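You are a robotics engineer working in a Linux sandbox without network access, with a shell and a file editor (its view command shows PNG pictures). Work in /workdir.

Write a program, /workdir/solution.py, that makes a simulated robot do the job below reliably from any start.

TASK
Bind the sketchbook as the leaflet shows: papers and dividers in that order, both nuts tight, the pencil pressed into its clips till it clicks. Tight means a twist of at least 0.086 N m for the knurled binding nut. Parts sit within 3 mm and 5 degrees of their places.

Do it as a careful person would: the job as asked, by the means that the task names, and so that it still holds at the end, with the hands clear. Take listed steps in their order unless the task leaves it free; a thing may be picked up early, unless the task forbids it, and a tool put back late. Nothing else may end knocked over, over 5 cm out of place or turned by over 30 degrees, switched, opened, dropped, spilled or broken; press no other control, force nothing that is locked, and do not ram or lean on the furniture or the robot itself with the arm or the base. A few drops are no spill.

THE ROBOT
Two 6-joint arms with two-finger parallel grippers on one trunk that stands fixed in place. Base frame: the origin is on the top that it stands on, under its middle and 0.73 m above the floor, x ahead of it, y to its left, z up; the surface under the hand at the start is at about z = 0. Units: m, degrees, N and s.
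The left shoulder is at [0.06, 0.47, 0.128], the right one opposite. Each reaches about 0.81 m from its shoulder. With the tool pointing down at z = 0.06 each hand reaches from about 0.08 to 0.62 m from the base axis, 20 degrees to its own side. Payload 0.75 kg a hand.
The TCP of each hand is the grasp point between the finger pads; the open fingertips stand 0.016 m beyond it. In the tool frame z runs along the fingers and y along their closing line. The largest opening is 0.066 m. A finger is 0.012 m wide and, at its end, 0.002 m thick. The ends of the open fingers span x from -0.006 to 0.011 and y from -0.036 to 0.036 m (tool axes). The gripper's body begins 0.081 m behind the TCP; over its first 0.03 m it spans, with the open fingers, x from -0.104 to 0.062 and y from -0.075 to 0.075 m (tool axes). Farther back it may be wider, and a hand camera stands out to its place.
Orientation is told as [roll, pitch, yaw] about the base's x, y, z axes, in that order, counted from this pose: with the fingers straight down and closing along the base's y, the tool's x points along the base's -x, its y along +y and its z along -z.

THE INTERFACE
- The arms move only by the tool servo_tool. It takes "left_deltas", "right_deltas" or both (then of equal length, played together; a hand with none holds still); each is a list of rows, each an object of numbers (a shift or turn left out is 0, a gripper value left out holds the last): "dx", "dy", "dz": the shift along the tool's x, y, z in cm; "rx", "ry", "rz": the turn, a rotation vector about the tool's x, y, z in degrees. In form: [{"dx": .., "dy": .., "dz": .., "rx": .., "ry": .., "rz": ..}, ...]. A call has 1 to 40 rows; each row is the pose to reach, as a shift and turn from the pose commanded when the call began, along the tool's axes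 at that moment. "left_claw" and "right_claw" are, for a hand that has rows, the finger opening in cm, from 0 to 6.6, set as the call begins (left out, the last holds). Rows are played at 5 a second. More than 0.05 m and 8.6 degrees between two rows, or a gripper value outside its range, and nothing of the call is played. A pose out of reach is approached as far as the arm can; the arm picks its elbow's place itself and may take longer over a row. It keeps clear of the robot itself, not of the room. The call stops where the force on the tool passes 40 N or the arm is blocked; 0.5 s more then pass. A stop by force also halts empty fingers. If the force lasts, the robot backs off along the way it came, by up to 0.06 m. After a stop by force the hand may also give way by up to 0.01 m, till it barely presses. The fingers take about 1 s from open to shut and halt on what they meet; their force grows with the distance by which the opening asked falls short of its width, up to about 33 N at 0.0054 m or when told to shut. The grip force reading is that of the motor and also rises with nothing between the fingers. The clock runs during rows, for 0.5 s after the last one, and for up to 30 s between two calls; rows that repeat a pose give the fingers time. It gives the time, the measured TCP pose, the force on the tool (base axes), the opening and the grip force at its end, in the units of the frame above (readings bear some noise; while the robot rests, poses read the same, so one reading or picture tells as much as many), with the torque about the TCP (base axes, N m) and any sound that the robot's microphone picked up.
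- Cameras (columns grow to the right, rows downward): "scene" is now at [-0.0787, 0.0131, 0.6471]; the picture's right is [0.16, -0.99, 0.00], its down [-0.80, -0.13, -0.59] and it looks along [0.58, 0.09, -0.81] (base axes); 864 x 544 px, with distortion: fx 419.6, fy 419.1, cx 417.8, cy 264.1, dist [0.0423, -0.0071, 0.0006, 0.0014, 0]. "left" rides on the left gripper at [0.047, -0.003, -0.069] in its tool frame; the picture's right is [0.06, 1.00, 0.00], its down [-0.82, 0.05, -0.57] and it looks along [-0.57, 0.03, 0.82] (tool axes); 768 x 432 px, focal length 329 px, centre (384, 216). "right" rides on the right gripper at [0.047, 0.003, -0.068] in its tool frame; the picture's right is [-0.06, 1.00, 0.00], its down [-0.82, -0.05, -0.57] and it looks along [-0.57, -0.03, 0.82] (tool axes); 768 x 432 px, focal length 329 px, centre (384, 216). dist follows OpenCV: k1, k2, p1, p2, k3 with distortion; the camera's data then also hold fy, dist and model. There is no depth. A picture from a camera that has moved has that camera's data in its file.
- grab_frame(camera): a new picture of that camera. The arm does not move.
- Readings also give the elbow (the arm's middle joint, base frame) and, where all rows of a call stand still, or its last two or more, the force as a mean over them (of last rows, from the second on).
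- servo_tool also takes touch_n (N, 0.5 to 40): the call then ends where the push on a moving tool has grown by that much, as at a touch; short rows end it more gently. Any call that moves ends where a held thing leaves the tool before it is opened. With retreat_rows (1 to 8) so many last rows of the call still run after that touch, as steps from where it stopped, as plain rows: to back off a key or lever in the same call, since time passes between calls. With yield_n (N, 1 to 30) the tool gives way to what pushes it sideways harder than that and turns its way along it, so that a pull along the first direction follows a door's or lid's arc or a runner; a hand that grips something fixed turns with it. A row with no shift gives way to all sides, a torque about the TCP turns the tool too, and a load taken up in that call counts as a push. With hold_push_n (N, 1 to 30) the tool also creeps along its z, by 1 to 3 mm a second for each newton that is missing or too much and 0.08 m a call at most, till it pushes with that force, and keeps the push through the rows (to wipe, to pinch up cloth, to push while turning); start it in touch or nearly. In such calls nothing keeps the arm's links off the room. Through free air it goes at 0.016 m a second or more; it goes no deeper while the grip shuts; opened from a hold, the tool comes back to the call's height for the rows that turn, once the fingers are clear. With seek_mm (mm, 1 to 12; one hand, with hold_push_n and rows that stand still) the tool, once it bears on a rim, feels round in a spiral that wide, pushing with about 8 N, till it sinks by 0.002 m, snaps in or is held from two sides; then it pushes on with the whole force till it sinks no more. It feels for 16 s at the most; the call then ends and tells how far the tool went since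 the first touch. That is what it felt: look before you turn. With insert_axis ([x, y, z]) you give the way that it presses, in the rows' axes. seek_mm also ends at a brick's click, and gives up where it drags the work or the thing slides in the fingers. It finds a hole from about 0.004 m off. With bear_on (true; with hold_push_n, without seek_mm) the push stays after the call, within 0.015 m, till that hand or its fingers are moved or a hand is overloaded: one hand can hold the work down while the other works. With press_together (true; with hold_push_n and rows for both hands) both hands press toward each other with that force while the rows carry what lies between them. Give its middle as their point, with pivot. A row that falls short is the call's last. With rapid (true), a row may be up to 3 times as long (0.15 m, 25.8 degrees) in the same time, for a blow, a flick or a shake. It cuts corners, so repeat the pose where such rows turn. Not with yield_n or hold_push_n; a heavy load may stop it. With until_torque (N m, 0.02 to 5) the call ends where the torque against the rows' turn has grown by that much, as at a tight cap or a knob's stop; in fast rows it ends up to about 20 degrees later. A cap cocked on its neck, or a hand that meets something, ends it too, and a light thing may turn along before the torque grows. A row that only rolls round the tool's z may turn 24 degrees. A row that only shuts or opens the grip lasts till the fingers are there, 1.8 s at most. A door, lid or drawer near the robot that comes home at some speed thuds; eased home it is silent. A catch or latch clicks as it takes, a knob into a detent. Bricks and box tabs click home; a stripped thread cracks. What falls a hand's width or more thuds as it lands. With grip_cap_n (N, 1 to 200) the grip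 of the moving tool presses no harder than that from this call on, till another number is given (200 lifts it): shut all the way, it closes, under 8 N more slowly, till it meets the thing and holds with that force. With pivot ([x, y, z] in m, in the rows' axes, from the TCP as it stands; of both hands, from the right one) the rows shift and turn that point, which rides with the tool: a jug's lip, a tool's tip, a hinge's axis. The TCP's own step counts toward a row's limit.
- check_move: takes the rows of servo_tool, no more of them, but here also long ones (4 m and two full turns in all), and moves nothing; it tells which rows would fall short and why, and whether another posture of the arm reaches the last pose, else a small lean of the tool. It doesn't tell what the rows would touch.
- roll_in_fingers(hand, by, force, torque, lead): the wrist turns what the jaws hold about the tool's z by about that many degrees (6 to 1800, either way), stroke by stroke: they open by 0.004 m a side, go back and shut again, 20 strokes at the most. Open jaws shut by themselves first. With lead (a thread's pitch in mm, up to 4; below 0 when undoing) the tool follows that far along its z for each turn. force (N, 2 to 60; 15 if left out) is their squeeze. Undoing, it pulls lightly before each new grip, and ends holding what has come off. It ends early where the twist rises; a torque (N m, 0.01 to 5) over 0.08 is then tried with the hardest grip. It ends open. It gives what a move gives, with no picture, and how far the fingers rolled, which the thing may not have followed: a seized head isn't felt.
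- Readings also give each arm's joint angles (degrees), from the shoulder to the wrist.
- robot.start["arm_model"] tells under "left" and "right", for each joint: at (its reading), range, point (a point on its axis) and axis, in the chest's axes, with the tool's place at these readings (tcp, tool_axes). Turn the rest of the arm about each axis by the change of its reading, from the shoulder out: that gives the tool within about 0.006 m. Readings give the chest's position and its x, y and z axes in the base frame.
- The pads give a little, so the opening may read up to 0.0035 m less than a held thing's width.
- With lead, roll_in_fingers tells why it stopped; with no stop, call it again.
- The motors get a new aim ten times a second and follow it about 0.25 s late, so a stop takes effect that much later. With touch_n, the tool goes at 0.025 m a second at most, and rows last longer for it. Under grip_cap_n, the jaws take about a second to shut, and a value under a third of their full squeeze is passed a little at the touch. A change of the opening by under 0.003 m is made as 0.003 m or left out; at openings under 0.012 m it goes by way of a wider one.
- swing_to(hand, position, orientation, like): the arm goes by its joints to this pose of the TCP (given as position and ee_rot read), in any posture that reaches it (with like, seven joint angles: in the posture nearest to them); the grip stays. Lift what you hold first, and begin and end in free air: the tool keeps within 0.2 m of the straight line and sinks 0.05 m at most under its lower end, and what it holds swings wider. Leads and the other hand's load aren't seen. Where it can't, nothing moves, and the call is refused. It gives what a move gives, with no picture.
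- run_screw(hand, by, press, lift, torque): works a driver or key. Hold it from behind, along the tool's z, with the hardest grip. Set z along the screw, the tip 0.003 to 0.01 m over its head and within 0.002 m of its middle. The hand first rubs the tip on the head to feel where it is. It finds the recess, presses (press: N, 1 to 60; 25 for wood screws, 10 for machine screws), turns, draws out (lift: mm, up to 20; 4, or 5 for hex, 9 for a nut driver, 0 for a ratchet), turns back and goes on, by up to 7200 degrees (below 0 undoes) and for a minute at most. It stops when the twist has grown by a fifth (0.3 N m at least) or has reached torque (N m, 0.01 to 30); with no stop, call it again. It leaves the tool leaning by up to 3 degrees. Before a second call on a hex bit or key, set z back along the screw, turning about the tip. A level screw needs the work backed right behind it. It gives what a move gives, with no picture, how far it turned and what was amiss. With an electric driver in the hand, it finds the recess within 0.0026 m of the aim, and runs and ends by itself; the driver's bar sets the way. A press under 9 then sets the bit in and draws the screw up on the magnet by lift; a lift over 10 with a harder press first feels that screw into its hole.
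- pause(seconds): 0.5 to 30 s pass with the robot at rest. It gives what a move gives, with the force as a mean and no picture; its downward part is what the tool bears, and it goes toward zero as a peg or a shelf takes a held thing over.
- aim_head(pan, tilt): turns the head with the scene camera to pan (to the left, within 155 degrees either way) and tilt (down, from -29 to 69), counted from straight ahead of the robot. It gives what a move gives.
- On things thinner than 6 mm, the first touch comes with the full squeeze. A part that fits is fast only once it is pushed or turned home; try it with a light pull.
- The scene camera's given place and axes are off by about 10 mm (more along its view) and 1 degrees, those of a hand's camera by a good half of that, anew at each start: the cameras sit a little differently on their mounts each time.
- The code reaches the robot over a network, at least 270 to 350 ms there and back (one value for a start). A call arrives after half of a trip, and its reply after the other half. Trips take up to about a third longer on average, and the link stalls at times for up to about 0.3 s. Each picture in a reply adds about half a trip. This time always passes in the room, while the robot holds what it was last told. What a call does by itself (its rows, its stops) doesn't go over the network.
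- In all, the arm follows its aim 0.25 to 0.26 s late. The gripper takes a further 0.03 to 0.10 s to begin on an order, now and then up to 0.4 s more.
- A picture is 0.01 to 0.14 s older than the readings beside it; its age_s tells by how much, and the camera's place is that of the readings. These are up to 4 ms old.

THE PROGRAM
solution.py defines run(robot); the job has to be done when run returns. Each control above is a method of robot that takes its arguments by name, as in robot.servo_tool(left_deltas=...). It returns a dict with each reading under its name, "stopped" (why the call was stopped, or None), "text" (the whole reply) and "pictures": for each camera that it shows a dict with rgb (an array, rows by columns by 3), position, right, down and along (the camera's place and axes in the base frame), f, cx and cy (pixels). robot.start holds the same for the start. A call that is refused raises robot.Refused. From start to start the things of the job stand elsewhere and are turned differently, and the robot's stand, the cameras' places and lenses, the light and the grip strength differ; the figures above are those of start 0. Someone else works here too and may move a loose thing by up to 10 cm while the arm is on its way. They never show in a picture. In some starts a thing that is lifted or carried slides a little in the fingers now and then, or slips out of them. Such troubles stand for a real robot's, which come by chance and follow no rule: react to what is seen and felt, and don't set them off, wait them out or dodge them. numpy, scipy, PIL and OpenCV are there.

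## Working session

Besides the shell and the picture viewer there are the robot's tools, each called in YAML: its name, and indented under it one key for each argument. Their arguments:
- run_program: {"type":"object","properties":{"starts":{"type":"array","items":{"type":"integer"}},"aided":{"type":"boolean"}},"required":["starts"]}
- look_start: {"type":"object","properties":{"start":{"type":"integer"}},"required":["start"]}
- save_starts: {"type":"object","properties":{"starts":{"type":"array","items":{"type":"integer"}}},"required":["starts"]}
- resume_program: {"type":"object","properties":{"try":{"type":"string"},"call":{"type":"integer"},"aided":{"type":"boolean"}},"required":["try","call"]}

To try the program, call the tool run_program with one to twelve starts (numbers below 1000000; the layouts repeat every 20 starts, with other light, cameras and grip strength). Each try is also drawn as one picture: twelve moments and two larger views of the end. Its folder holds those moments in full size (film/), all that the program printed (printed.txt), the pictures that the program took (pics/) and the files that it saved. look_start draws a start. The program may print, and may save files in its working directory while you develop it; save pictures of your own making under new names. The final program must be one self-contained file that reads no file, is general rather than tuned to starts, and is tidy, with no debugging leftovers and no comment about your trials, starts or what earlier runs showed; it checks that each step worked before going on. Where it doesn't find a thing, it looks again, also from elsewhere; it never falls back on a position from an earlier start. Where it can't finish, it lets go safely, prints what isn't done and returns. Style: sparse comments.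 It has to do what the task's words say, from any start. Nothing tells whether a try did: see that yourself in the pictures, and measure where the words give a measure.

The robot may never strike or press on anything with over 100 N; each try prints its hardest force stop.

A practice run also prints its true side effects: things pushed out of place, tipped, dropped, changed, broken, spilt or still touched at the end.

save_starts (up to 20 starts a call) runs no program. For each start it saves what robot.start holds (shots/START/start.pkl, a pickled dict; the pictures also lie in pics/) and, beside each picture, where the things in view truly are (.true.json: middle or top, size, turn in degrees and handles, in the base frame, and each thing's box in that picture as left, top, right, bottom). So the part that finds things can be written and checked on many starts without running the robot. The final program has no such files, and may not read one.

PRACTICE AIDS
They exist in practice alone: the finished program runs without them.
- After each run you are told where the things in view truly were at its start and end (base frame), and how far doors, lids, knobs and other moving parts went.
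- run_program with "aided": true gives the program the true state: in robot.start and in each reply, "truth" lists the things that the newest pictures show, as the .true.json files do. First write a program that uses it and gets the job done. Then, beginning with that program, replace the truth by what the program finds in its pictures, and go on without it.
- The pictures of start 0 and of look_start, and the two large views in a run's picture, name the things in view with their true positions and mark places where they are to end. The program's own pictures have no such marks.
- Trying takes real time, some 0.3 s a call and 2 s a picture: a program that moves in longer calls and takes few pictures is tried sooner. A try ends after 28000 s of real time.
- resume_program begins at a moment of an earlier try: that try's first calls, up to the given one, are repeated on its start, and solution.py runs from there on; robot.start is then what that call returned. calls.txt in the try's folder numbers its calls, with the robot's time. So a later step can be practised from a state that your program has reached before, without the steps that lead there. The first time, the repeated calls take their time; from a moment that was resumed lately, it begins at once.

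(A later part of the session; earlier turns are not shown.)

run_program:
  starts: [77,90,75,100,101,102,103,104,105,106,107,108]

```text
start 77: the program ran to its end; ended at 1460 s after 682 calls; force stops 0; side effects: none; picture: runs/053_start77/film.png
truly, at the start (base frame, m): back cover middle [0.337, 0.077, 0.025], turned -14.0 degrees; white paper block middle [0.351, 0.359, 0.03], turned -93.0 degrees; red divider card middle [0.299, -0.205, 0.027], turned -87.0 degrees; brown paper block middle [0.437, 0.353, 0.03], turned -93.0 degrees; yellow divider card middle [0.212, -0.21, 0.027], turned -87.0 degrees; black paper block middle [0.264, 0.364, 0.03], turned -93.0 degrees; front cover middle [0.386, -0.201, 0.033], turned -87.0 degrees; walnut spine strip middle [0.294, -0.081, 0.028], turned 3.0 degrees; knurled binding nut middle [0.154, 0.232, 0.007], turned 129.0 degrees; knurled binding nut middle [0.299, 0.236, 0.025], turned -93.0 degrees; orange pocket pencil middle [0.404, 0.23, 0.029], turned -3.0 degrees; cover parts board middle [0.304, -0.176, 0.016], turned -87.0 degrees; paper parts board middle [0.355, 0.328, 0.016], turned -93.0 degrees; leaflet middle [0.619, 0.09, 0.133], turned -90.0 degrees
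truly, at the end (base frame, m): back cover middle [0.202, 0.068, 0.025], turned -91.0 degrees; white paper block middle [0.202, 0.067, 0.008], turned -90.0 degrees; red divider card middle [0.201, 0.064, 0.013], turned -91.0 degrees; brown paper block middle [0.202, 0.068, 0.018], turned -90.0 degrees; yellow divider card middle [0.202, 0.064, 0.023], turned -90.0 degrees; black paper block middle [0.203, 0.068, 0.028], turned -91.0 degrees; front cover middle [0.203, 0.068, 0.038], turned -91.0 degrees; walnut spine strip middle [0.222, 0.067, 0.038], turned 89.0 degrees; knurled binding nut middle [0.222, 0.123, 0.046], turned -39.0 degrees; knurled binding nut middle [0.221, 0.013, 0.046], turned 5.0 degrees; orange pocket pencil middle [0.188, 0.068, 0.042], turned -91.0 degrees; paper parts board middle [0.355, 0.328, 0.016], turned -93.0 degrees; cover parts board middle [0.304, -0.176, 0.016], turned -87.0 degrees
laying out the back cover: the left arm was stopped: stopped in row 19 (left hand): the held thing left the tool; the commanded pose is now the measured one
the left nut took a twist of 0.33 N m
the right nut took a twist of 0.19 N m
the left nut took a twist of 0.30 N m
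the right nut took a twist of 0.27 N m
the sketchbook is bound

start 90: the program ran to its end; ended at 1524 s after 699 calls; force stops 0; side effects: none; picture: runs/053_start90/film.png
truly, at the start (base frame, m): back cover middle [0.283, 0.085, 0.025], turned -55.0 degrees; white paper block middle [0.301, 0.351, 0.03], turned -93.0 degrees; red divider card middle [0.277, -0.212, 0.027], turned -63.0 degrees; brown paper block middle [0.388, 0.346, 0.03], turned -93.0 degrees; yellow divider card middle [0.2, -0.251, 0.027], turned -63.0 degrees; black paper block middle [0.214, 0.356, 0.03], turned -93.0 degrees; front cover middle [0.356, -0.173, 0.033], turned -63.0 degrees; walnut spine strip middle [0.222, -0.1, 0.028], turned 27.0 degrees; knurled binding nut middle [0.102, 0.231, 0.007], turned -128.0 degrees; knurled binding nut middle [0.247, 0.197, 0.01], turned 87.0 degrees; orange pocket pencil middle [0.355, 0.223, 0.029], turned -3.0 degrees; cover parts board middle [0.27, -0.183, 0.016], turned -63.0 degrees; leaflet middle [0.568, 0.092, 0.133], turned -90.0 degrees; paper parts board middle [0.305, 0.321, 0.016], turned -93.0 degrees
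truly, at the end (base frame, m): back cover middle [0.208, 0.05, 0.025], turned -87.0 degrees; white paper block middle [0.208, 0.05, 0.008], turned -87.0 degrees; red divider card middle [0.209, 0.046, 0.013], turned -87.0 degrees; brown paper block middle [0.209, 0.051, 0.018], turned -87.0 degrees; yellow divider card middle [0.209, 0.046, 0.023], turned -87.0 degrees; black paper block middle [0.209, 0.05, 0.028], turned -87.0 degrees; front cover middle [0.208, 0.05, 0.038], turned -87.0 degrees; walnut spine strip middle [0.228, 0.051, 0.038], turned 93.0 degrees; knurled binding nut middle [0.225, 0.106, 0.046], turned 58.0 degrees; knurled binding nut middle [0.23, -0.004, 0.046], turned 16.0 degrees; orange pocket pencil middle [0.193, 0.05, 0.042], turned -87.0 degrees; paper parts board middle [0.305, 0.32, 0.016], turned -93.0 degrees; cover parts board middle [0.27, -0.183, 0.016], turned -63.0 degrees
laying out the back cover: the left arm was stopped: stopped in row 9 (left hand): the held thing left the tool; the commanded pose is now the measured one
the left nut took a twist of 0.23 N m
the right nut took a twist of 0.26 N m
the left nut took a twist of 0.28 N m
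the right nut took a twist of 0.32 N m
the sketchbook is bound

start 75: the program ran to its end; ended at 1576 s after 751 calls; force stops 0; side effects: none; picture: runs/053_start75/film.png
truly, at the start (base frame, m): back cover middle [0.311, 0.02, 0.025], turned -65.0 degrees; white paper block middle [0.332, 0.297, 0.03], turned -95.0 degrees; red divider card middle [0.327, -0.242, 0.027], turned -93.0 degrees; brown paper block middle [0.419, 0.29, 0.03], turned -95.0 degrees; yellow divider card middle [0.24, -0.237, 0.027], turned -93.0 degrees; black paper block middle [0.245, 0.304, 0.03], turned -95.0 degrees; front cover middle [0.414, -0.247, 0.033], turned -93.0 degrees; walnut spine strip middle [0.335, -0.118, 0.028], turned -3.0 degrees; knurled binding nut middle [0.223, 0.181, 0.025], turned -95.0 degrees; knurled binding nut middle [0.402, 0.106, 0.007], turned -139.0 degrees; orange pocket pencil middle [0.383, 0.168, 0.029], turned -5.0 degrees; cover parts board middle [0.335, -0.213, 0.016], turned -93.0 degrees; paper parts board middle [0.336, 0.267, 0.016], turned -95.0 degrees; leaflet middle [0.605, 0.059, 0.133], turned -87.0 degrees
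truly, at the end (base frame, m): back cover middle [0.239, 0.044, 0.025], turned -87.0 degrees; white paper block middle [0.238, 0.044, 0.008], turned -87.0 degrees; red divider card middle [0.239, 0.039, 0.013], turned -87.0 degrees; brown paper block middle [0.239, 0.044, 0.018], turned -86.0 degrees; yellow divider card middle [0.239, 0.04, 0.023], turned -86.0 degrees; black paper block middle [0.239, 0.044, 0.028], turned -86.0 degrees; front cover middle [0.239, 0.044, 0.038], turned -86.0 degrees; walnut spine strip middle [0.258, 0.045, 0.038], turned 93.0 degrees; knurled binding nut middle [0.255, 0.1, 0.046], turned 48.0 degrees; knurled binding nut middle [0.261, -0.01, 0.046], turned -68.0 degrees; orange pocket pencil middle [0.224, 0.043, 0.042], turned -87.0 degrees; paper parts board middle [0.335, 0.267, 0.016], turned -95.0 degrees; cover parts board middle [0.334, -0.213, 0.016], turned -93.0 degrees
the left nut took a twist of 0.30 N m
the right nut took a twist of 0.24 N m
the left nut took a twist of 0.32 N m
the right nut took a twist of 0.37 N m
the sketchbook is bound

start 100: the program ran to its end; ended at 1623 s after 770 calls; force stops 0; side effects: none; picture: runs/053_start100/film.png
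truly, at the start (base frame, m): back cover middle [0.323, -0.001, 0.025], turned -157.0 degrees; white paper block middle [0.346, 0.312, 0.03], turned -82.0 degrees; red divider card middle [0.358, -0.272, 0.027], turned -89.0 degrees; brown paper block middle [0.433, 0.324, 0.03], turned -82.0 degrees; yellow divider card middle [0.271, -0.273, 0.027], turned -89.0 degrees; black paper block middle [0.26, 0.301, 0.03], turned -82.0 degrees; front cover middle [0.445, -0.273, 0.033], turned -89.0 degrees; walnut spine strip middle [0.358, -0.148, 0.028], turned 1.0 degrees; knurled binding nut middle [0.154, 0.178, 0.007], turned -162.0 degrees; knurled binding nut middle [0.319, 0.183, 0.025], turned -82.0 degrees; orange pocket pencil middle [0.423, 0.196, 0.029], turned 8.0 degrees; leaflet middle [0.619, 0.04, 0.133], turned -90.0 degrees; paper parts board middle [0.356, 0.283, 0.016], turned -82.0 degrees; cover parts board middle [0.364, -0.243, 0.016], turned -89.0 degrees
truly, at the end (base frame, m): back cover middle [0.233, 0.025, 0.025], turned -90.0 degrees; white paper block middle [0.233, 0.025, 0.008], turned -90.0 degrees; red divider card middle [0.232, 0.021, 0.013], turned -90.0 degrees; brown paper block middle [0.233, 0.025, 0.018], turned -90.0 degrees; yellow divider card middle [0.233, 0.021, 0.023], turned -90.0 degrees; black paper block middle [0.233, 0.026, 0.028], turned -90.0 degrees; front cover middle [0.233, 0.026, 0.038], turned -90.0 degrees; walnut spine strip middle [0.252, 0.026, 0.038], turned 90.0 degrees; knurled binding nut middle [0.252, -0.03, 0.046], turned 16.0 degrees; knurled binding nut middle [0.252, 0.08, 0.046], turned 97.0 degrees; orange pocket pencil middle [0.218, 0.026, 0.042], turned -90.0 degrees; paper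 parts board middle [0.357, 0.283, 0.016], turned -82.0 degrees; cover parts board middle [0.364, -0.244, 0.016], turned -89.0 degrees
stacking the front cover: the right arm was stopped: stopped in row 12 (right hand): the held thing left the tool; the commanded pose is now the measured one
stacking the spine strip: the spine strip is not where it was
the left nut took a twist of 0.28 N m
the right nut took a twist of 0.30 N m
the left nut took a twist of 0.18 N m
the right nut took a twist of 0.23 N m
the sketchbook is bound

start 101: the program ran to its end; ended at 1526 s after 689 calls; force stops 0; side effects: none; picture: runs/053_start101/film.png
truly, at the start (base frame, m): back cover middle [0.324, 0.071, 0.025], turned -86.0 degrees; white paper block middle [0.342, 0.359, 0.03], turned -92.0 degrees; red divider card middle [0.361, -0.192, 0.027], turned -87.0 degrees; brown paper block middle [0.429, 0.355, 0.03], turned -92.0 degrees; yellow divider card middle [0.274, -0.196, 0.027], turned -87.0 degrees; black paper block middle [0.255, 0.362, 0.03], turned -92.0 degrees; front cover middle [0.448, -0.189, 0.033], turned -87.0 degrees; walnut spine strip middle [0.356, -0.068, 0.028], turned 3.0 degrees; knurled binding nut middle [0.238, 0.238, 0.025], turned -92.0 degrees; knurled binding nut middle [0.426, 0.196, 0.009], turned 52.0 degrees; orange pocket pencil middle [0.398, 0.232, 0.029], turned -2.0 degrees; cover parts board middle [0.366, -0.163, 0.016], turned -87.0 degrees; paper parts board middle [0.347, 0.329, 0.016], turned -92.0 degrees; leaflet middle [0.619, 0.09, 0.133], turned -90.0 degrees
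truly, at the end (base frame, m): back cover middle [0.198, 0.063, 0.025], turned -89.0 degrees; white paper block middle [0.198, 0.063, 0.008], turned -89.0 degrees; red divider card middle [0.198, 0.058, 0.013], turned -89.0 degrees; brown paper block middle [0.198, 0.063, 0.018], turned -89.0 degrees; yellow divider card middle [0.198, 0.058, 0.023], turned -89.0 degrees; black paper block middle [0.198, 0.063, 0.028], turned -89.0 degrees; front cover middle [0.198, 0.063, 0.038], turned -89.0 degrees; walnut spine strip middle [0.217, 0.063, 0.038], turned 91.0 degrees; knurled binding nut middle [0.216, 0.118, 0.046], turned 63.0 degrees; knurled binding nut middle [0.218, 0.008, 0.046], turned -28.0 degrees; orange pocket pencil middle [0.183, 0.062, 0.042], turned -89.0 degrees; paper parts board middle [0.347, 0.329, 0.016], turned -92.0 degrees; cover parts board middle [0.366, -0.163, 0.016], turned -87.0 degrees
the left nut took a twist of 0.32 N m
the right nut took a twist of 0.29 N m
the left nut took a twist of 0.29 N m
the right nut took a twist of 0.32 N m
the sketchbook is bound

start 102: the program ran to its end; ended at 1387 s after 641 calls; force stops 0; side effects: none; picture: runs/053_start102/film.png
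truly, at the start (base frame, m): back cover middle [0.319, -0.018, 0.025], turned -166.0 degrees; white paper block middle [0.344, 0.305, 0.03], turned -90.0 degrees; red divider card middle [0.32, -0.248, 0.027], turned -95.0 degrees; brown paper block middle [0.431, 0.305, 0.03], turned -90.0 degrees; yellow divider card middle [0.233, -0.24, 0.027], turned -95.0 degrees; black paper block middle [0.257, 0.305, 0.03], turned -90.0 degrees; front cover middle [0.407, -0.256, 0.033], turned -95.0 degrees; walnut spine strip middle [0.332, -0.124, 0.028], turned -5.0 degrees; knurled binding nut middle [0.245, 0.18, 0.025], turned -90.0 degrees; knurled binding nut middle [0.3, 0.18, 0.025], turned -90.0 degrees; orange pocket pencil middle [0.405, 0.18, 0.029], turned 0.0 degrees; cover parts board middle [0.328, -0.22, 0.016], turned -95.0 degrees; paper parts board middle [0.35, 0.275, 0.016], turned -90.0 degrees; leaflet middle [0.618, -0.011, 0.133], turned -90.0 degrees
truly, at the end (base frame, m): back cover middle [0.238, 0.029, 0.025], turned -92.0 degrees; white paper block middle [0.238, 0.028, 0.008], turned -92.0 degrees; red divider card middle [0.238, 0.025, 0.013], turned -92.0 degrees; brown paper block middle [0.238, 0.029, 0.018], turned -92.0 degrees; yellow divider card middle [0.238, 0.025, 0.023], turned -92.0 degrees; black paper block middle [0.238, 0.029, 0.028], turned -92.0 degrees; front cover middle [0.238, 0.029, 0.038], turned -92.0 degrees; walnut spine strip middle [0.258, 0.028, 0.038], turned 88.0 degrees; knurled binding nut middle [0.256, -0.027, 0.046], turned 31.0 degrees; knurled binding nut middle [0.259, 0.083, 0.046], turned 46.0 degrees; orange pocket pencil middle [0.223, 0.029, 0.042], turned -92.0 degrees; paper parts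 board middle [0.35, 0.275, 0.016], turned -90.0 degrees; cover parts board middle [0.328, -0.22, 0.016], turned -95.0 degrees
the left nut took a twist of 0.25 N m
the right nut took a twist of 0.18 N m
the left nut took a twist of 0.21 N m
the right nut took a twist of 0.32 N m
the sketchbook is bound

start 103: the program ran to its end; ended at 501 s after 226 calls; force stops 0; side effects: none; picture: runs/053_start103/film.png
truly, at the start (base frame, m): back cover middle [0.312, 0.102, 0.025], turned 101.0 degrees; white paper block middle [0.339, 0.365, 0.03], turned -89.0 degrees; red divider card middle [0.346, -0.19, 0.027], turned -74.0 degrees; brown paper block middle [0.426, 0.367, 0.03], turned -89.0 degrees; yellow divider card middle [0.263, -0.213, 0.027], turned -74.0 degrees; black paper block middle [0.252, 0.363, 0.03], turned -89.0 degrees; front cover middle [0.43, -0.167, 0.033], turned -74.0 degrees; walnut spine strip middle [0.314, -0.07, 0.028], turned 16.0 degrees; knurled binding nut middle [0.243, 0.238, 0.025], turned -89.0 degrees; knurled binding nut middle [0.312, 0.259, 0.025], turned 79.0 degrees; orange pocket pencil middle [0.403, 0.242, 0.029], turned 1.0 degrees; cover parts board middle [0.344, -0.16, 0.016], turned -74.0 degrees; paper parts board middle [0.346, 0.335, 0.016], turned -89.0 degrees; leaflet middle [0.619, 0.09, 0.133], turned -90.0 degrees
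truly, at the end (base frame, m): back cover middle [0.178, -0.018, 0.025], turned -106.0 degrees; white paper block middle [0.28, 0.231, 0.028], turned -91.0 degrees; red divider card middle [0.348, -0.201, 0.027], turned -71.0 degrees; brown paper block middle [0.426, 0.367, 0.03], turned -89.0 degrees; yellow divider card middle [0.266, -0.228, 0.027], turned -71.0 degrees; black paper block middle [0.252, 0.364, 0.03], turned -89.0 degrees; front cover middle [0.431, -0.173, 0.033], turned -70.0 degrees; walnut spine strip middle [0.309, -0.084, 0.028], turned 19.0 degrees; knurled binding nut middle [0.242, 0.238, 0.025], turned -92.0 degrees; knurled binding nut middle [0.313, 0.259, 0.025], turned 78.0 degrees; orange pocket pencil middle [0.403, 0.242, 0.029], turned 1.0 degrees; paper parts board middle [0.346, 0.335, 0.016], turned -89.0 degrees; cover parts board middle [0.345, -0.173, 0.016], turned -70.0 degrees
stacking the white block: the left arm was stopped: stopped in row 12 (left hand): the held thing left the tool; the commanded pose is now the measured one
stacking the white block: the posts are not where they were
stacking the white block: the book is not where it was
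stacking the white block: the posts are not where they were
stacking the white block: the posts are not where they were
not done: stacking the white block, stacking the red divider, stacking the brown block, stacking the yellow divider, stacking the black block, stacking the front cover, stacking the spine strip, fitting the left nut, fitting the right nut, running the left nut down, running the right nut down, tightening the left nut, tightening the right nut, retightening the left nut, retightening the right nut, clipping the pencil in

start 104: the program ran to its end; ended at 1466 s after 671 calls; force stops 0; side effects: none; picture: runs/053_start104/film.png
truly, at the start (base frame, m): back cover middle [0.271, 0.051, 0.025], turned -113.0 degrees; white paper block middle [0.303, 0.309, 0.03], turned -92.0 degrees; red divider card middle [0.286, -0.238, 0.027], turned -77.0 degrees; brown paper block middle [0.39, 0.306, 0.03], turned -92.0 degrees; yellow divider card middle [0.201, -0.257, 0.027], turned -77.0 degrees; black paper block middle [0.216, 0.312, 0.03], turned -92.0 degrees; front cover middle [0.371, -0.22, 0.033], turned -77.0 degrees; walnut spine strip middle [0.26, -0.117, 0.028], turned 13.0 degrees; knurled binding nut middle [0.2, 0.188, 0.025], turned -92.0 degrees; knurled binding nut middle [0.255, 0.186, 0.025], turned -92.0 degrees; orange pocket pencil middle [0.36, 0.182, 0.029], turned -2.0 degrees; cover parts board middle [0.285, -0.209, 0.016], turned -77.0 degrees; paper parts board middle [0.308, 0.279, 0.016], turned -92.0 degrees; leaflet middle [0.567, 0.05, 0.133], turned -91.0 degrees
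truly, at the end (base frame, m): back cover middle [0.209, 0.032, 0.025], turned -92.0 degrees; white paper block middle [0.209, 0.032, 0.008], turned -92.0 degrees; red divider card middle [0.21, 0.028, 0.013], turned -92.0 degrees; brown paper block middle [0.21, 0.032, 0.018], turned -92.0 degrees; yellow divider card middle [0.21, 0.028, 0.023], turned -92.0 degrees; black paper block middle [0.21, 0.032, 0.028], turned -92.0 degrees; front cover middle [0.21, 0.032, 0.038], turned -92.0 degrees; walnut spine strip middle [0.229, 0.031, 0.038], turned 87.0 degrees; knurled binding nut middle [0.231, 0.086, 0.046], turned 67.0 degrees; knurled binding nut middle [0.227, -0.024, 0.046], turned 25.0 degrees; orange pocket pencil middle [0.195, 0.033, 0.042], turned -93.0 degrees; paper parts board middle [0.308, 0.279, 0.016], turned -92.0 degrees; cover parts board middle [0.285, -0.209, 0.016], turned -77.0 degrees
the left nut took a twist of 0.22 N m
the right nut took a twist of 0.14 N m
the left nut took a twist of 0.13 N m
the right nut took a twist of 0.25 N m
the sketchbook is bound

start 105: the program ran to its end; ended at 1376 s after 622 calls; force stops 0; side effects: none; picture: runs/053_start105/film.png
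truly, at the start (base frame, m): back cover middle [0.348, 0.095, 0.025], turned -100.0 degrees; white paper block middle [0.344, 0.371, 0.03], turned -84.0 degrees; red divider card middle [0.35, -0.213, 0.027], turned -88.0 degrees; brown paper block middle [0.431, 0.38, 0.03], turned -84.0 degrees; yellow divider card middle [0.263, -0.215, 0.027], turned -88.0 degrees; black paper block middle [0.258, 0.362, 0.03], turned -84.0 degrees; front cover middle [0.437, -0.211, 0.033], turned -88.0 degrees; walnut spine strip middle [0.348, -0.089, 0.028], turned 2.0 degrees; knurled binding nut middle [0.214, 0.24, 0.007], turned -95.0 degrees; knurled binding nut middle [0.314, 0.242, 0.025], turned -84.0 degrees; orange pocket pencil middle [0.418, 0.253, 0.029], turned 6.0 degrees; cover parts board middle [0.355, -0.183, 0.016], turned -88.0 degrees; paper parts board middle [0.354, 0.342, 0.016], turned -84.0 degrees; leaflet middle [0.619, 0.09, 0.133], turned -90.0 degrees
truly, at the end (base frame, m): back cover middle [0.215, 0.056, 0.025], turned -86.0 degrees; white paper block middle [0.215, 0.057, 0.008], turned -86.0 degrees; red divider card middle [0.216, 0.052, 0.013], turned -86.0 degrees; brown paper block middle [0.215, 0.056, 0.018], turned -86.0 degrees; yellow divider card middle [0.216, 0.052, 0.023], turned -86.0 degrees; black paper block middle [0.215, 0.057, 0.028], turned -86.0 degrees; front cover middle [0.215, 0.056, 0.038], turned -85.0 degrees; walnut spine strip middle [0.235, 0.058, 0.038], turned 94.0 degrees; knurled binding nut middle [0.231, 0.113, 0.046], turned 19.0 degrees; knurled binding nut middle [0.239, 0.003, 0.046], turned 35.0 degrees; orange pocket pencil middle [0.201, 0.055, 0.042], turned -85.0 degrees; paper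 parts board middle [0.353, 0.342, 0.016], turned -84.0 degrees; cover parts board middle [0.355, -0.183, 0.016], turned -88.0 degrees
the left nut took a twist of 0.30 N m
the right nut took a twist of 0.19 N m
the left nut took a twist of 0.27 N m
the right nut took a twist of 0.27 N m
the sketchbook is bound

start 106: the program ran to its end; ended at 1428 s after 635 calls; force stops 0; side effects: none; picture: runs/053_start106/film.png
truly, at the start (base frame, m): back cover middle [0.322, 0.049, 0.025], turned 81.0 degrees; white paper block middle [0.348, 0.352, 0.03], turned -89.0 degrees; red divider card middle [0.336, -0.27, 0.027], turned -73.0 degrees; brown paper block middle [0.435, 0.353, 0.03], turned -89.0 degrees; yellow divider card middle [0.252, -0.295, 0.027], turned -73.0 degrees; black paper block middle [0.261, 0.35, 0.03], turned -89.0 degrees; front cover middle [0.419, -0.246, 0.033], turned -73.0 degrees; walnut spine strip middle [0.301, -0.151, 0.028], turned 17.0 degrees; knurled binding nut middle [0.224, 0.234, 0.025], turned 60.0 degrees; knurled binding nut middle [0.321, 0.245, 0.025], turned 93.0 degrees; orange pocket pencil middle [0.411, 0.227, 0.029], turned 1.0 degrees; cover parts board middle [0.333, -0.24, 0.016], turned -73.0 degrees; paper parts board middle [0.354, 0.322, 0.016], turned -89.0 degrees; leaflet middle [0.617, 0.06, 0.133], turned -91.0 degrees
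truly, at the end (base frame, m): back cover middle [0.232, 0.033, 0.025], turned -96.0 degrees; white paper block middle [0.231, 0.034, 0.008], turned -96.0 degrees; red divider card middle [0.231, 0.03, 0.013], turned -96.0 degrees; brown paper block middle [0.231, 0.033, 0.018], turned -96.0 degrees; yellow divider card middle [0.231, 0.029, 0.023], turned -96.0 degrees; black paper block middle [0.232, 0.033, 0.028], turned -96.0 degrees; front cover middle [0.232, 0.033, 0.038], turned -96.0 degrees; walnut spine strip middle [0.251, 0.031, 0.038], turned 84.0 degrees; knurled binding nut middle [0.245, -0.024, 0.046], turned 159.0 degrees; knurled binding nut middle [0.257, 0.086, 0.046], turned -150.0 degrees; orange pocket pencil middle [0.217, 0.034, 0.042], turned -96.0 degrees; paper parts board middle [0.354, 0.321, 0.016], turned -89.0 degrees; cover parts board middle [0.333, -0.24, 0.016], turned -73.0 degrees
the left nut took a twist of 0.27 N m
the right nut took a twist of 0.22 N m
the left nut took a twist of 0.19 N m
the right nut took a twist of 0.27 N m
the sketchbook is bound

start 107: the program ran to its end; ended at 1526 s after 662 calls; force stops 0; side effects: none; picture: runs/053_start107/film.png
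truly, at the start (base frame, m): back cover middle [0.311, -0.056, 0.025], turned -109.0 degrees; white paper block middle [0.344, 0.205, 0.03], turned -90.0 degrees; red divider card middle [0.339, -0.322, 0.027], turned -90.0 degrees; brown paper block middle [0.431, 0.205, 0.03], turned -90.0 degrees; yellow divider card middle [0.252, -0.321, 0.027], turned -90.0 degrees; black paper block middle [0.257, 0.205, 0.03], turned -90.0 degrees; front cover middle [0.426, -0.324, 0.033], turned -90.0 degrees; walnut spine strip middle [0.341, -0.198, 0.028], turned 0.0 degrees; knurled binding nut middle [0.194, 0.082, 0.007], turned -29.0 degrees; knurled binding nut middle [0.501, 0.111, 0.007], turned 154.0 degrees; orange pocket pencil middle [0.405, 0.08, 0.029], turned 0.0 degrees; paper parts board middle [0.35, 0.175, 0.016], turned -90.0 degrees; cover parts board middle [0.346, -0.293, 0.016], turned -90.0 degrees; leaflet middle [0.619, -0.06, 0.133], turned -90.0 degrees
truly, at the end (base frame, m): back cover middle [0.136, 0.032, 0.025], turned -90.0 degrees; white paper block middle [0.136, 0.032, 0.008], turned -90.0 degrees; red divider card middle [0.136, 0.028, 0.013], turned -90.0 degrees; brown paper block middle [0.136, 0.032, 0.018], turned -90.0 degrees; yellow divider card middle [0.137, 0.028, 0.023], turned -90.0 degrees; black paper block middle [0.137, 0.032, 0.028], turned -90.0 degrees; front cover middle [0.136, 0.031, 0.038], turned -90.0 degrees; walnut spine strip middle [0.156, 0.032, 0.038], turned 90.0 degrees; knurled binding nut middle [0.156, -0.023, 0.046], turned 60.0 degrees; knurled binding nut middle [0.156, 0.087, 0.046], turned 93.0 degrees; orange pocket pencil middle [0.121, 0.031, 0.042], turned -90.0 degrees; cover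 parts board middle [0.346, -0.293, 0.016], turned -90.0 degrees; paper parts board middle [0.35, 0.175, 0.016], turned -90.0 degrees
the left nut took a twist of 0.22 N m
the right nut took a twist of 0.24 N m
the left nut took a twist of 0.18 N m
the right nut took a twist of 0.24 N m
the sketchbook is bound

start 108: the program ran to its end; ended at 1633 s after 757 calls; force stops 0; side effects: none; picture: runs/053_start108/film.png
truly, at the start (base frame, m): back cover middle [0.369, -0.055, 0.025], turned -5.0 degrees; white paper block middle [0.332, 0.205, 0.03], turned -89.0 degrees; red divider card middle [0.327, -0.335, 0.027], turned -68.0 degrees; brown paper block middle [0.419, 0.206, 0.03], turned -89.0 degrees; yellow divider card middle [0.247, -0.368, 0.027], turned -68.0 degrees; black paper block middle [0.245, 0.204, 0.03], turned -89.0 degrees; front cover middle [0.408, -0.303, 0.033], turned -68.0 degrees; walnut spine strip middle [0.282, -0.22, 0.028], turned 22.0 degrees; knurled binding nut middle [0.234, 0.079, 0.025], turned -89.0 degrees; knurled binding nut middle [0.293, 0.023, 0.007], turned -77.0 degrees; orange pocket pencil middle [0.394, 0.081, 0.029], turned 1.0 degrees; paper parts board middle [0.338, 0.175, 0.016], turned -89.0 degrees; cover parts board middle [0.322, -0.306, 0.016], turned -68.0 degrees; leaflet middle [0.617, -0.021, 0.133], turned -90.0 degrees
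truly, at the end (base frame, m): back cover middle [0.16, 0.036, 0.025], turned -83.0 degrees; white paper block middle [0.161, 0.036, 0.008], turned -83.0 degrees; red divider card middle [0.161, 0.031, 0.013], turned -83.0 degrees; brown paper block middle [0.16, 0.036, 0.018], turned -83.0 degrees; yellow divider card middle [0.161, 0.032, 0.023], turned -83.0 degrees; black paper block middle [0.16, 0.035, 0.028], turned -83.0 degrees; front cover middle [0.16, 0.036, 0.038], turned -83.0 degrees; walnut spine strip middle [0.179, 0.038, 0.038], turned 96.0 degrees; knurled binding nut middle [0.173, 0.093, 0.046], turned 106.0 degrees; knurled binding nut middle [0.186, -0.017, 0.046], turned -115.0 degrees; orange pocket pencil middle [0.146, 0.034, 0.042], turned -83.0 degrees; cover parts board middle [0.322, -0.306, 0.016], turned -68.0 degrees; paper parts board middle [0.338, 0.175, 0.016], turned -89.0 degrees
tightening the left nut: the nut is not between the fingers
the left nut took a twist of 0.21 N m
the right nut took a twist of 0.21 N m
the left nut took a twist of 0.26 N m
the right nut took a twist of 0.29 N m
the sketchbook is bound
```

```bash
cd /workdir && cp dev/final_053.py solution.py && cut -c1-210 runs/053_start103/log.txt | head -120
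```

```text
   9  0.1m #0 leaflet 522.00
   9  0.1m #1 spot back cover 0.76 [312.5 85.0 4.00] -80.00
  17  0.2m #2 book 0.89 0.93 [-0.98 2.67 -1.06 -3.74 4.47 179.7] [0.00 0.00 0.00 0.00 0.00 0.00]
  28  0.3m #3 book 0.89 0.88 [0.39 -1.75 0.74 -0.03 -0.11 0.09] [-0.01 -0.16 -0.15 0.36 3.71 -0.01]
  30  0.4m #4 book 0.91 0.92 [-1.09 1.03 0.47 -0.55 -0.53 -0.02] [0.22 -0.06 -0.19 0.44 3.68 -0.11]
  30  0.4m #4 free [202.5 55.0 0.00] 30.41
  47  0.5m #4   seized back cover 55.10 22.40
  74  0.8m #5 book 0.87 0.94 [8.94 8.99 0.69 0.58 1.11 1.97] [0.00 0.00 0.00 0.00 0.00 0.00]
  80  0.9m #6 book 0.90 0.86 [0.99 -0.40 -2.16 0.32 0.19 -0.21] [0.06 0.01 0.03 -1.16 0.16 -0.02]
  87  1.0m #7 book 0.93 0.90 [0.33 0.87 1.53 0.49 -0.06 0.26] [-0.01 -0.23 0.17 -1.40 0.38 0.91]
  92  1.0m #8 book 0.89 0.93 [0.05 0.47 -1.09 -0.30 0.78 -0.06] [-0.12 -0.07 0.07 -1.10 0.56 0.99]
 102  1.1m #9 book 0.88 0.93 [-15.6 -1.66 -0.10 -0.22 -0.05 -0.69] [0.22 0.21 -0.60 0.52 4.03 0.37]
 105  1.1m #10 book 0.93 0.88 [-0.71 -0.68 1.80 0.52 -0.11 -0.11] [0.23 0.25 -0.68 0.52 4.11 0.38]
 111  1.2m #11 book 0.93 0.82 [-0.10 -0.35 -1.83 -0.36 0.68 0.13] [0.04 0.24 -0.44 0.62 3.91 0.05]
 114  1.2m #12 book 0.92 0.90 [0.23 -0.89 0.35 0.77 0.47 -0.11] [0.01 0.14 -0.47 0.49 3.97 0.10]
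 114  1.2m #12 arms differ [-14.6 -2.38 0.00 0.00 0.00 -0.72]
 125  1.4m #12 leaflet 522.00
 125  1.4m #13 spot back cover 0.79 [220.0 47.5 4.00] -88.00
 125  1.4m #13 scene shift [-14.8 9.82 0.00]
 125  1.4m #13 MARK laying out the back cover call 54
 125  1.4m #13 spot white block 0.84 [320.0 352.5 34.0] -88.00
 134  1.5m #13 white block 0.93 1.00 [8.24 12.7 0.00 0.00 0.00 -1.14] 26.00
 136  1.5m #14 white block 0.82 1.00 [-0.41 -1.04 0.00 0.00 0.00 -0.06] 26.00
 145  1.6m #15 at [0.39 -0.49 0.33 -0.17 -0.09 0.13]
 146  1.6m #15   seized white block 55.10 21.50
 150  1.7m #15 STOP stopped in row 12 (left hand): the held thing left the tool; the commanded pose is now the measured one
 150  1.7m #15 PRINT stacking the white block: the left arm was stopped: stopped in row 12 (left hand): the held thing left the tool; the commanded pose is now the measured one
 166  1.9m #15   lies 0.67 -0.95 [0.55 0.24 -5.17 0.53 0.79 -2.87] 0.66
 174  2.0m #16 leaflet 508.00
 174  2.0m #17 spot white block 0.78 [265.0 232.5 34.0] -96.00
 185  2.1m #18 book 0.89 0.92 [0.20 0.19 -0.45 0.17 0.31 -0.03] [-0.00 0.16 -0.42 0.49 3.91 0.22]
 192  2.2m #18 leaflet 508.00
 192  2.2m #19 spot white block 0.78 [265.0 232.5 34.0] -96.00
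 200  2.3m #19 white block 0.81 0.99 [4.33 7.62 1.63 13.2 -5.53 5.90] 27.63
 204  2.3m #20 white block 0.63 1.00 [0.00 -1.48 0.13 -0.09 -0.21 -0.05] 27.76
 213  2.4m #21 at [-0.89 1.61 -0.47 0.36 0.04 -0.25]
 215  2.5m #21   seized white block 55.10 22.20
 220  2.7m #21   held 1.00 [-0.39 0.60 -0.87 -0.29 -1.30 0.32]
 220  2.7m #22   posts [0.00 0.00] 0.18 [4.14 -11.0 -0.12 0.05 0.07 0.06]
 220  2.7m #23 PRINT stacking the white block: the posts are not where they were
 241  2.9m #23   lies 0.26 -0.03 [27.4 14.3 26.2 26.1 31.1 27.6] 0.00
 249  3.0m #24 leaflet 508.00
 249  3.0m #25 spot white block 0.77 [262.5 227.5 34.0] -96.00
 260  3.1m #26 book 0.40 0.57 [-37.0 -56.3 0.67 0.00 0.34 -22.1] [-0.00 0.16 -0.42 0.49 3.91 0.22]
 260  3.1m #26 SQUARE [-36.8 -56.1 0.00 0.00 0.00 -21.9]
 263  3.2m #27 book 0.90 0.90 [-9.48 -23.3 0.61 0.21 0.15 0.08] [-0.00 0.16 -0.42 0.49 3.91 0.22]
 263  3.2m #27 PRINT stacking the white block: the book is not where it was
 277  3.3m #27   lies 0.69 -0.95 [2.13 0.28 -6.06 2.12 0.66 -4.79] 0.71
 286  3.4m #28 leaflet 508.00
 286  3.4m #29 spot white block 0.77 [262.5 227.5 34.0] -96.00
 298  3.6m #30 book 0.86 0.90 [0.03 -0.29 -0.23 0.34 0.28 0.00] [-0.00 0.16 -0.42 0.49 3.91 0.22]
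 298  3.6m #30 SQUARE [-46.3 -79.8 0.00 0.00 0.00 -21.9]
 301  3.6m #31 book 0.90 0.92 [-0.18 -0.42 0.60 0.63 0.17 0.04] [-0.00 0.16 -0.42 0.49 3.91 0.22]
 315  3.7m #31   seized back cover 55.10 21.70
 329  3.9m #32 book 0.88 0.89 [0.90 0.40 0.23 0.08 -0.18 0.46] [-0.00 0.16 -0.42 0.49 3.91 0.22]
 337  4.1m #32 leaflet 508.00
 337  4.1m #33 spot white block 0.77 [262.5 227.5 34.0] -96.00
 345  4.2m #33 white block 0.81 0.99 [6.95 8.26 0.88 13.2 -5.37 4.38] 26.88
 348  4.2m #34 white block 0.62 1.00 [-0.06 -1.33 -0.13 -0.09 -0.12 -0.02] 26.75
 359  4.3m #35 at [-0.22 -0.45 -0.38 -0.12 -0.20 -0.41]
 361  4.4m #35   seized white block 55.10 21.60
 366  4.5m #35   held 1.00 [-0.33 -0.09 -0.03 0.02 -0.17 0.07]
 366  4.5m #36   posts [0.00 0.00] 0.36 [-7.85 -14.2 0.14 -0.07 0.00 0.68]
 366  4.5m #37 PRINT stacking the white block: the posts are not where they were
 387  4.9m #37   lies 0.30 -0.38 [27.3 -20.8 35.6 25.0 1.67 35.3] 0.00
 395  5.0m #38 leaflet 508.00
 395  5.0m #39 spot white block 0.78 [262.5 222.5 34.0] -100.00
 406  5.1m #40 book 0.52 0.89 [-32.6 -71.5 -0.05 0.51 -0.39 -16.6] [-0.00 0.16 -0.42 0.49 3.91 0.22]
 406  5.1m #40 SQUARE [-31.7 -71.1 0.00 0.00 0.00 -16.2]
 409  5.2m #41 book 0.92 0.95 [-0.61 -1.43 0.68 0.80 0.25 0.07] [-0.00 0.16 -0.42 0.49 3.91 0.22]
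 424  5.4m #41   seized back cover 55.10 22.10
 437  5.6m #42 book 0.88 0.87 [0.88 -0.65 -0.34 0.11 0.39 0.62] [-0.00 0.16 -0.42 0.49 3.91 0.22]
 445  5.7m #42 leaflet 508.00
 445  5.7m #43 spot white block 0.78 [262.5 222.5 34.0] -100.00
 453  5.8m #43 white block 0.80 0.99 [6.65 9.58 -0.01 13.8 -5.10 7.43] 25.99
 456  5.8m #44 white block 0.65 1.00 [-0.03 -1.25 0.07 -0.05 -0.29 -0.03] 26.06
 468  5.9m #45 at [-0.18 0.58 -0.18 0.39 -0.12 -0.24]
 470  6.0m #45   seized white block 55.10 21.90
 475  6.1m #45   held 1.00 [-0.91 0.18 -0.12 -0.04 -0.47 -0.49]
 475  6.1m #46   posts [0.00 0.00] 0.16 [-4.01 -12.3 0.31 -0.12 0.05 0.41]
 475  6.1m #47 PRINT stacking the white block: the posts are not where they were
 500  6.4m #47 PRINT not done: stacking the white block, stacking the red divider, stacking the brown block, stacking the yellow divider, stacking the black block, stacking the front cover, stacking the spine s
wall Tue Dec 29 23:26:42 2026 Tue Dec 29 23:33:09 2026
```

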